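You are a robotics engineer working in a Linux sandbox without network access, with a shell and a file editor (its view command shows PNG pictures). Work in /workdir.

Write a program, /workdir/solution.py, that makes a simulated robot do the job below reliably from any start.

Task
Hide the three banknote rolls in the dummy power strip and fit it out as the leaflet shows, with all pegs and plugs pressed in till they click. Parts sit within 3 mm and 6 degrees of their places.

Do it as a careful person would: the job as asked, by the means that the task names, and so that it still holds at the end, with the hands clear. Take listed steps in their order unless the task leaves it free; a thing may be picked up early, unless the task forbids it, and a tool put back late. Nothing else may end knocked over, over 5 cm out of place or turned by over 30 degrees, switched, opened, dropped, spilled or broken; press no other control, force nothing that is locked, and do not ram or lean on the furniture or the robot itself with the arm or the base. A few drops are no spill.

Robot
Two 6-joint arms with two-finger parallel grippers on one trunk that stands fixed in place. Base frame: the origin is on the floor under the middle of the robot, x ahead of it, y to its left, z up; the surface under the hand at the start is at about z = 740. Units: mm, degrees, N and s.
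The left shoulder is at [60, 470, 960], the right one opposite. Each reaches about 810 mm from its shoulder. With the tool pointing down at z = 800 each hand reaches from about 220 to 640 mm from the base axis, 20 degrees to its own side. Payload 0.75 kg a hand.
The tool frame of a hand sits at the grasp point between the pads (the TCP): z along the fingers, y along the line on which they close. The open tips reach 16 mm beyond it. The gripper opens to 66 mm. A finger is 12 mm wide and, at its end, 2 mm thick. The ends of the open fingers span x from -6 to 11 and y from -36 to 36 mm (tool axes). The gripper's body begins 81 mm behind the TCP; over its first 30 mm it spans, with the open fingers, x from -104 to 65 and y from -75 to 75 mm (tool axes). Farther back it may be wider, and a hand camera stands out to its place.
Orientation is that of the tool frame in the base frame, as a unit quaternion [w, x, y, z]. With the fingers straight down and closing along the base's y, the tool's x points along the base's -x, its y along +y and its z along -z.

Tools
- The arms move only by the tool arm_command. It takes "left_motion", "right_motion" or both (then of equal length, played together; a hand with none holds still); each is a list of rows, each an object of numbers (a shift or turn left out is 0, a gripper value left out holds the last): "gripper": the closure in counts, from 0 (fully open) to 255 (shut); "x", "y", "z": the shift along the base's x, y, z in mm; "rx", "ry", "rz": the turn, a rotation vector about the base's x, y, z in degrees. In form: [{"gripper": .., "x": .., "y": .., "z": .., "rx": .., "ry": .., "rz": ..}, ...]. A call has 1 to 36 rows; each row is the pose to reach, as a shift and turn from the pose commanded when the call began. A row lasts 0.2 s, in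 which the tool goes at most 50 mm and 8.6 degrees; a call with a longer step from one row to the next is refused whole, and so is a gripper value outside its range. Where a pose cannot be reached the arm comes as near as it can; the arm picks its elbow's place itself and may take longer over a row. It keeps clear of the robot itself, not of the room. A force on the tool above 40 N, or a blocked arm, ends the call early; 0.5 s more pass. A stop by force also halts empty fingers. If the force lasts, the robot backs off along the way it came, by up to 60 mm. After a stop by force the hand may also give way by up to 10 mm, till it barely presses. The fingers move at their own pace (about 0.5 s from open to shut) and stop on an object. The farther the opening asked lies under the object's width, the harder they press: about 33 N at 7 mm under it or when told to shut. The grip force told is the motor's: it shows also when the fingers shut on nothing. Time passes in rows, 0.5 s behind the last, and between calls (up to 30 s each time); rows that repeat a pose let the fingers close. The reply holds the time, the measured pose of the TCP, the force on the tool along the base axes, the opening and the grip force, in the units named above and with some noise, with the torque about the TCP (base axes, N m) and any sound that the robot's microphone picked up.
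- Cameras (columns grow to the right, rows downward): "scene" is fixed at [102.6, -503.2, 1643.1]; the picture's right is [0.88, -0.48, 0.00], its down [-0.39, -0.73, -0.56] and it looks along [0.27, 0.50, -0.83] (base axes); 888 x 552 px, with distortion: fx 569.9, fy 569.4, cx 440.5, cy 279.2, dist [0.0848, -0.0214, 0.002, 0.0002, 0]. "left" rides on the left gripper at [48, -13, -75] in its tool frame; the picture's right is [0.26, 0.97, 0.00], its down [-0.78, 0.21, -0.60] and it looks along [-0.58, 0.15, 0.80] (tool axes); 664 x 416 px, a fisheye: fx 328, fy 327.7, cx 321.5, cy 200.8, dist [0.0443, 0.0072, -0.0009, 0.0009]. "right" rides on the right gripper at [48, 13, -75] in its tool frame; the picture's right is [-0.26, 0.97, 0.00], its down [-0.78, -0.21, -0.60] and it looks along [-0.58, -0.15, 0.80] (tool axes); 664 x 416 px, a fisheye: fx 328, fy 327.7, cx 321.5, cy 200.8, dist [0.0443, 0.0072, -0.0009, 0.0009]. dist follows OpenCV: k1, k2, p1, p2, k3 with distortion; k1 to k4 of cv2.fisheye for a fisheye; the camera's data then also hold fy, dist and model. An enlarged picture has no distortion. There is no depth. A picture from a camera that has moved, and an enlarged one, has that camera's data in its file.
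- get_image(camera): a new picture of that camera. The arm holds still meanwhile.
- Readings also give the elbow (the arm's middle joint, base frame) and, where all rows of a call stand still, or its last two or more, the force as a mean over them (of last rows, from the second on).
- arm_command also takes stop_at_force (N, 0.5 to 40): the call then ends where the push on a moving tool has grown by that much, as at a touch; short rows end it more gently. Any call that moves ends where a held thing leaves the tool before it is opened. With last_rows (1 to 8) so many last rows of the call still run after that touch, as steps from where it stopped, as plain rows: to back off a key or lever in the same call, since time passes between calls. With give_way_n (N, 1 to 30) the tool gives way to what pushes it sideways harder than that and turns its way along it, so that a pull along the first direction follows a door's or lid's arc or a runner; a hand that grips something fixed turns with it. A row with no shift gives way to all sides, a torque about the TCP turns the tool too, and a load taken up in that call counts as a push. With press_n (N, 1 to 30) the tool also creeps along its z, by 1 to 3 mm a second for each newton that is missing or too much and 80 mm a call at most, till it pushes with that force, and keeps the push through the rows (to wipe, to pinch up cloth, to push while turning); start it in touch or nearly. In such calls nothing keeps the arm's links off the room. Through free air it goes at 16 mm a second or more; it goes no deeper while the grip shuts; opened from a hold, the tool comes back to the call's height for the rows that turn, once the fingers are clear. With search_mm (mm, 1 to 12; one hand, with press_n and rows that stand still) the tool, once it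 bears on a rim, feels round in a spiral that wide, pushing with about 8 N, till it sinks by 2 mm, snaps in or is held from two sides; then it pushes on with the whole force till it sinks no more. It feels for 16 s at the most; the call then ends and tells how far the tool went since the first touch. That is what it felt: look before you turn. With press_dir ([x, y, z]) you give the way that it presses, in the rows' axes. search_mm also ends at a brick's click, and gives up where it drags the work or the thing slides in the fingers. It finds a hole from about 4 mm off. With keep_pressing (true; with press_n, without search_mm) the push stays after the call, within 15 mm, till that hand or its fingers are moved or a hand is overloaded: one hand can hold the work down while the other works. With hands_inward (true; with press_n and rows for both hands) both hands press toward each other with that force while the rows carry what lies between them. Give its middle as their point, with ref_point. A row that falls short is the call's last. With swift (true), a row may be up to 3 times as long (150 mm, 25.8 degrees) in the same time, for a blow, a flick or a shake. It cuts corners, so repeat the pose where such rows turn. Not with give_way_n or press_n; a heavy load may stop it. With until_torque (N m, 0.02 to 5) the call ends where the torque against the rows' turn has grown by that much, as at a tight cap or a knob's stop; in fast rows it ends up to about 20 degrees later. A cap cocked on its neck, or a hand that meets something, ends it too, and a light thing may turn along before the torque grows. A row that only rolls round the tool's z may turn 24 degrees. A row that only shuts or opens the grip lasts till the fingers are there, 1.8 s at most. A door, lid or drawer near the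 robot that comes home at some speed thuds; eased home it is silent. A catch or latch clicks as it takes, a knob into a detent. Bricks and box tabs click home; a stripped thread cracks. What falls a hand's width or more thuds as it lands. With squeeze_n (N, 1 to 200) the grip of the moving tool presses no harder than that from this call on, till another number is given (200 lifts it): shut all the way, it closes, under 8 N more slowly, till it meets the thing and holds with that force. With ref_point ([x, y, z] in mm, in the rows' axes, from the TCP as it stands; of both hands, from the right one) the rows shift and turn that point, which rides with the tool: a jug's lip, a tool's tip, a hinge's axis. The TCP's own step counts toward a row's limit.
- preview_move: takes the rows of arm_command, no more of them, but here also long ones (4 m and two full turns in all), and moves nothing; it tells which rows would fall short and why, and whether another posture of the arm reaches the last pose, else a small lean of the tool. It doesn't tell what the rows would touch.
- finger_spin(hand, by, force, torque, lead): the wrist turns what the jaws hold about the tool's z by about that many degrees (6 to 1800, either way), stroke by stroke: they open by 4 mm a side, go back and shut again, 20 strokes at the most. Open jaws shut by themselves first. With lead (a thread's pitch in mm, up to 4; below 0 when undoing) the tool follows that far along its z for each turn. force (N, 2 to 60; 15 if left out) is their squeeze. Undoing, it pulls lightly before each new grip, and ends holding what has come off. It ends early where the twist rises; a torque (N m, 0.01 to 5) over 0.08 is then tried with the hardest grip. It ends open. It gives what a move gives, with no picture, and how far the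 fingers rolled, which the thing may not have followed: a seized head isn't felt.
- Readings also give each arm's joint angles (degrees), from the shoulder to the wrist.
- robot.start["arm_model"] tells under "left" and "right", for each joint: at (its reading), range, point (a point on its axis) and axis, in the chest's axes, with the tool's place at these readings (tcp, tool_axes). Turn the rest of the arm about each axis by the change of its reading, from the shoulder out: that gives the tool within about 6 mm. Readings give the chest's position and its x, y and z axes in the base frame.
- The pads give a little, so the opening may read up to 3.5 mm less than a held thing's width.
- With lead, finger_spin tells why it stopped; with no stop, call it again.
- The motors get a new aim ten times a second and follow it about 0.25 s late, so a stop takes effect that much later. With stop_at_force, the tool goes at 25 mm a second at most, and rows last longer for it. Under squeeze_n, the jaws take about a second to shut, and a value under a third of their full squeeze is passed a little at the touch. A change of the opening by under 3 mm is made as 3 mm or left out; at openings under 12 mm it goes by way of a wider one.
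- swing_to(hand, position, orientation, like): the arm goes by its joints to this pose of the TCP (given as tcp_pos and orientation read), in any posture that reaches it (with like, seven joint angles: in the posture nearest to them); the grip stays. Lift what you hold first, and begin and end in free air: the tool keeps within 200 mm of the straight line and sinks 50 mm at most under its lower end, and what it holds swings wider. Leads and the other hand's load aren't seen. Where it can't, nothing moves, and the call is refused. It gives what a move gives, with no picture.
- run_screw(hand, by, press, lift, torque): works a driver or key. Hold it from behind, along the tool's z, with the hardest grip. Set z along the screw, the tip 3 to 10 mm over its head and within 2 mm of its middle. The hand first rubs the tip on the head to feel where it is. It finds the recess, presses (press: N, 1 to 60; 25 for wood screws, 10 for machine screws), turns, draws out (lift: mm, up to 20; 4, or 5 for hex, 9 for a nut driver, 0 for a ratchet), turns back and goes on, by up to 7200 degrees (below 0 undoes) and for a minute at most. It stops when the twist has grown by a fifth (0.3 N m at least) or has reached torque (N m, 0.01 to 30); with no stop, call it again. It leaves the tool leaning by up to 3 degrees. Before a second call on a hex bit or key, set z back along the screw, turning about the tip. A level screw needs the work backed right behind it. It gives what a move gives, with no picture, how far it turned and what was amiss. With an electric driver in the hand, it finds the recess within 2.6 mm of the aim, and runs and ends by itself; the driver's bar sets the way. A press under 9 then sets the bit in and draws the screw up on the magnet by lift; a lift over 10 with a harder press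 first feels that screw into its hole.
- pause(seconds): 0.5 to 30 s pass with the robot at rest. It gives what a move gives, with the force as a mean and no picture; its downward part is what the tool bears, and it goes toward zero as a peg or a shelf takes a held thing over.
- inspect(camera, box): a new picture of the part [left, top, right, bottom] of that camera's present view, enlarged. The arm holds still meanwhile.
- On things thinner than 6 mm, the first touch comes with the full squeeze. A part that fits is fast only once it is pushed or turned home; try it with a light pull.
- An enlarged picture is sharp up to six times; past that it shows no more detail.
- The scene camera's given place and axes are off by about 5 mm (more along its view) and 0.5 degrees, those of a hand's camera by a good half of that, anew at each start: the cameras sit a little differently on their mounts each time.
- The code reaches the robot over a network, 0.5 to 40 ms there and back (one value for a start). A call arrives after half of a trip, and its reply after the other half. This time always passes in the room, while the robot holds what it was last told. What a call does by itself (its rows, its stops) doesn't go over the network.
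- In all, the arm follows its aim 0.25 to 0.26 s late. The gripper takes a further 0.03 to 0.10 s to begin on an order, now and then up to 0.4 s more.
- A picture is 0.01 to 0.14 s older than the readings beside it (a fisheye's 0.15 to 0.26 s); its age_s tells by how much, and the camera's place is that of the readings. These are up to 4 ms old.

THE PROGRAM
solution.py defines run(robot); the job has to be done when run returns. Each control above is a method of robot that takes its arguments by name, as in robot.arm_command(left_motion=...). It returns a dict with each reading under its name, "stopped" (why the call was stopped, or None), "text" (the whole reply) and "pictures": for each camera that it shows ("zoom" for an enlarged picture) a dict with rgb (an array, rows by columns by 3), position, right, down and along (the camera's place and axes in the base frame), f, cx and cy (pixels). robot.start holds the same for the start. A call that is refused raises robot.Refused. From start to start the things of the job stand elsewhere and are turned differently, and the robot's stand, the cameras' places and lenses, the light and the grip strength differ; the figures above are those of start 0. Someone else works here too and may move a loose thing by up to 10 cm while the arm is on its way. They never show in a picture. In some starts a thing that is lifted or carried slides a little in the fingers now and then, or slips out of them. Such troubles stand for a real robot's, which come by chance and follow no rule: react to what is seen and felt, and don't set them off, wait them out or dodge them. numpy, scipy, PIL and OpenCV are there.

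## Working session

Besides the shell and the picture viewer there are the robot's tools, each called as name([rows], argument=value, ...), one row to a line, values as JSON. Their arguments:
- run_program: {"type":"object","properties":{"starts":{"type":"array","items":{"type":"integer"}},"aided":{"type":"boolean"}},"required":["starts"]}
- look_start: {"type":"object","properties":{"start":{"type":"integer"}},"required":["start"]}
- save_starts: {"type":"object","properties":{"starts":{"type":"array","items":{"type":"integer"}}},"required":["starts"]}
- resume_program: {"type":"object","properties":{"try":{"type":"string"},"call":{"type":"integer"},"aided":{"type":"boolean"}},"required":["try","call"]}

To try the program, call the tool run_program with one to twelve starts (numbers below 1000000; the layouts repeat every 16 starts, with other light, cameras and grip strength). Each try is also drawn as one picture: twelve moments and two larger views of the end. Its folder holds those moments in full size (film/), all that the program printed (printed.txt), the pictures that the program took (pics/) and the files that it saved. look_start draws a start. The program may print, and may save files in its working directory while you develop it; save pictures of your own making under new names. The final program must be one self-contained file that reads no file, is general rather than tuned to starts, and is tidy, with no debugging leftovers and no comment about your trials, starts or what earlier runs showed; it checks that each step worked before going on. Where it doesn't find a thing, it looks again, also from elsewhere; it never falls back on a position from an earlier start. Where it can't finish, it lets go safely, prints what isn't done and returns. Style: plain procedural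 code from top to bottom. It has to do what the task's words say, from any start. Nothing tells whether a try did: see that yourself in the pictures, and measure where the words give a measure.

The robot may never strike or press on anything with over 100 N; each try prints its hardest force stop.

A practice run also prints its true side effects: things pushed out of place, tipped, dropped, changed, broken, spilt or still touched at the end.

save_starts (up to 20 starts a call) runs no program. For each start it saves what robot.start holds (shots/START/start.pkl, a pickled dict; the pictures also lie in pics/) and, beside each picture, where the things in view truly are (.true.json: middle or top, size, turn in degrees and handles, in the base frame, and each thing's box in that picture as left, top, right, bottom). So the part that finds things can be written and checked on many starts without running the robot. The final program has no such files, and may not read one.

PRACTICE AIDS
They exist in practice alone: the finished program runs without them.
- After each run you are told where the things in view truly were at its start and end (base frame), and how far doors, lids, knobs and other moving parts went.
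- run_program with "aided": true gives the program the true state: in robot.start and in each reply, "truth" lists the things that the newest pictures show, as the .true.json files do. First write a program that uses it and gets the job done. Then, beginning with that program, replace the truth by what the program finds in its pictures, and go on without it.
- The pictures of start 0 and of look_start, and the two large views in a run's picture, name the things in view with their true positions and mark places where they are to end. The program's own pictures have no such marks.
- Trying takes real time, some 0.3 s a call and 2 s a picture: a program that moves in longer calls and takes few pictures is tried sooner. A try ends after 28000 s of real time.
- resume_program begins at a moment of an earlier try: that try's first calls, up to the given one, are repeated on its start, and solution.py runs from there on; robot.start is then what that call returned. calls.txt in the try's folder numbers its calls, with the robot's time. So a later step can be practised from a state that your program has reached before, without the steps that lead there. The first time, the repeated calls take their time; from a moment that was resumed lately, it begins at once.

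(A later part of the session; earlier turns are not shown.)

View /workdir/dev/v.png

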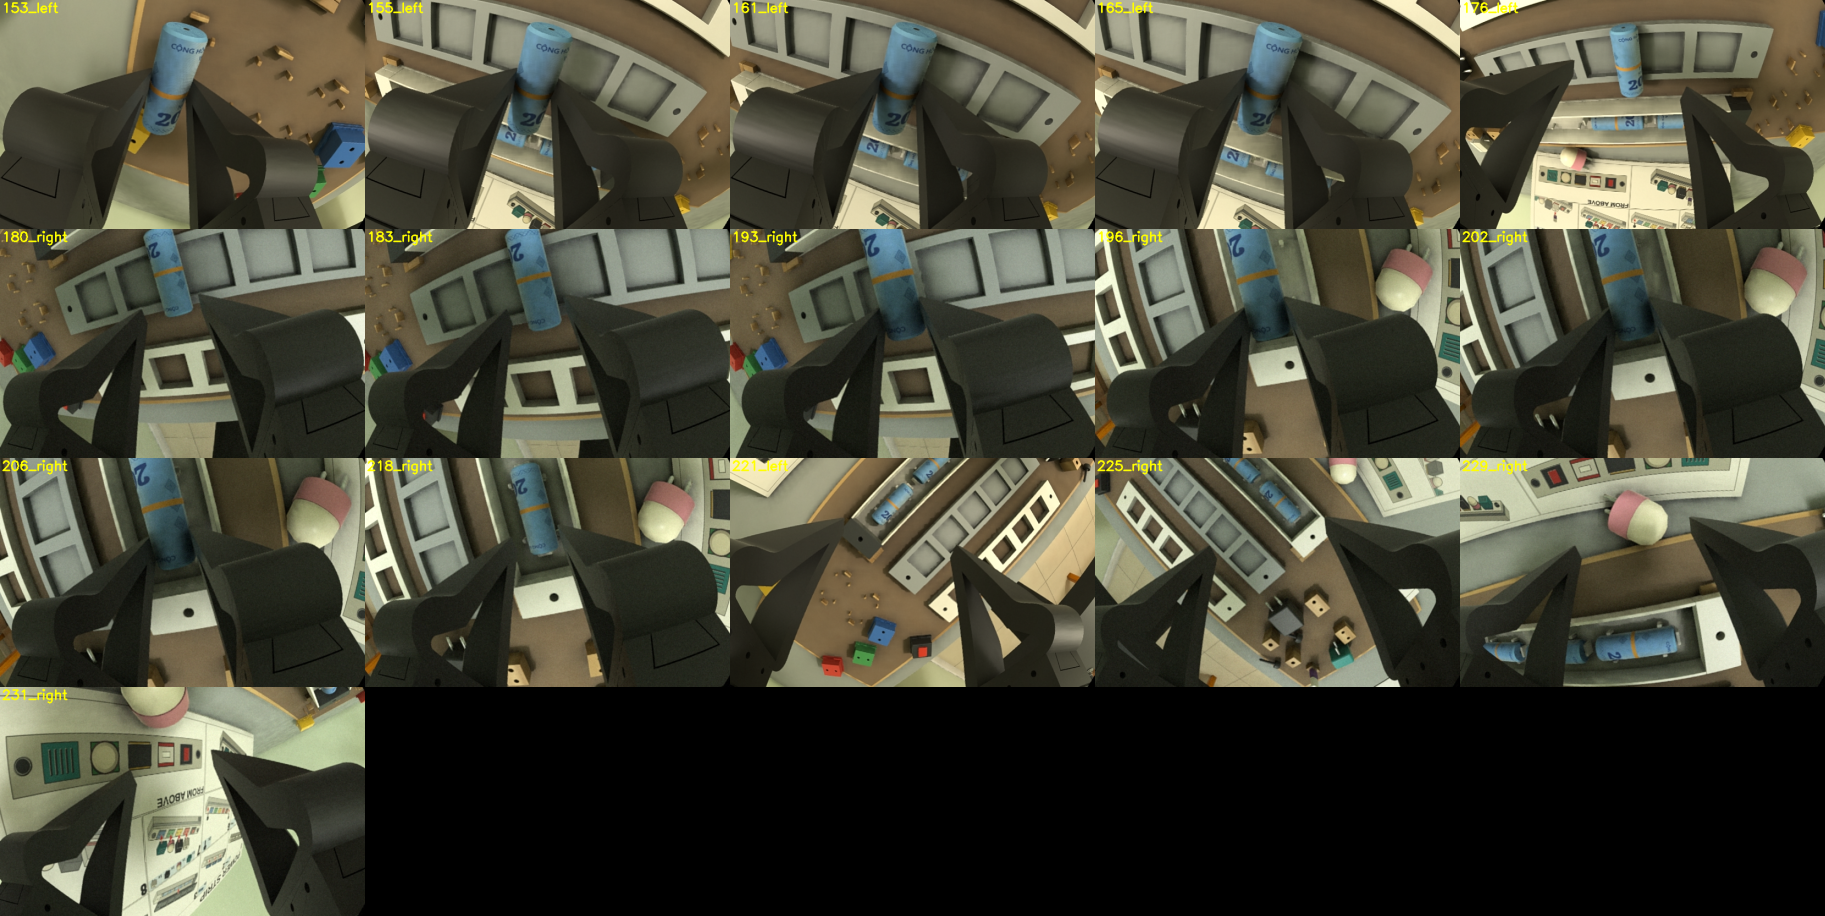

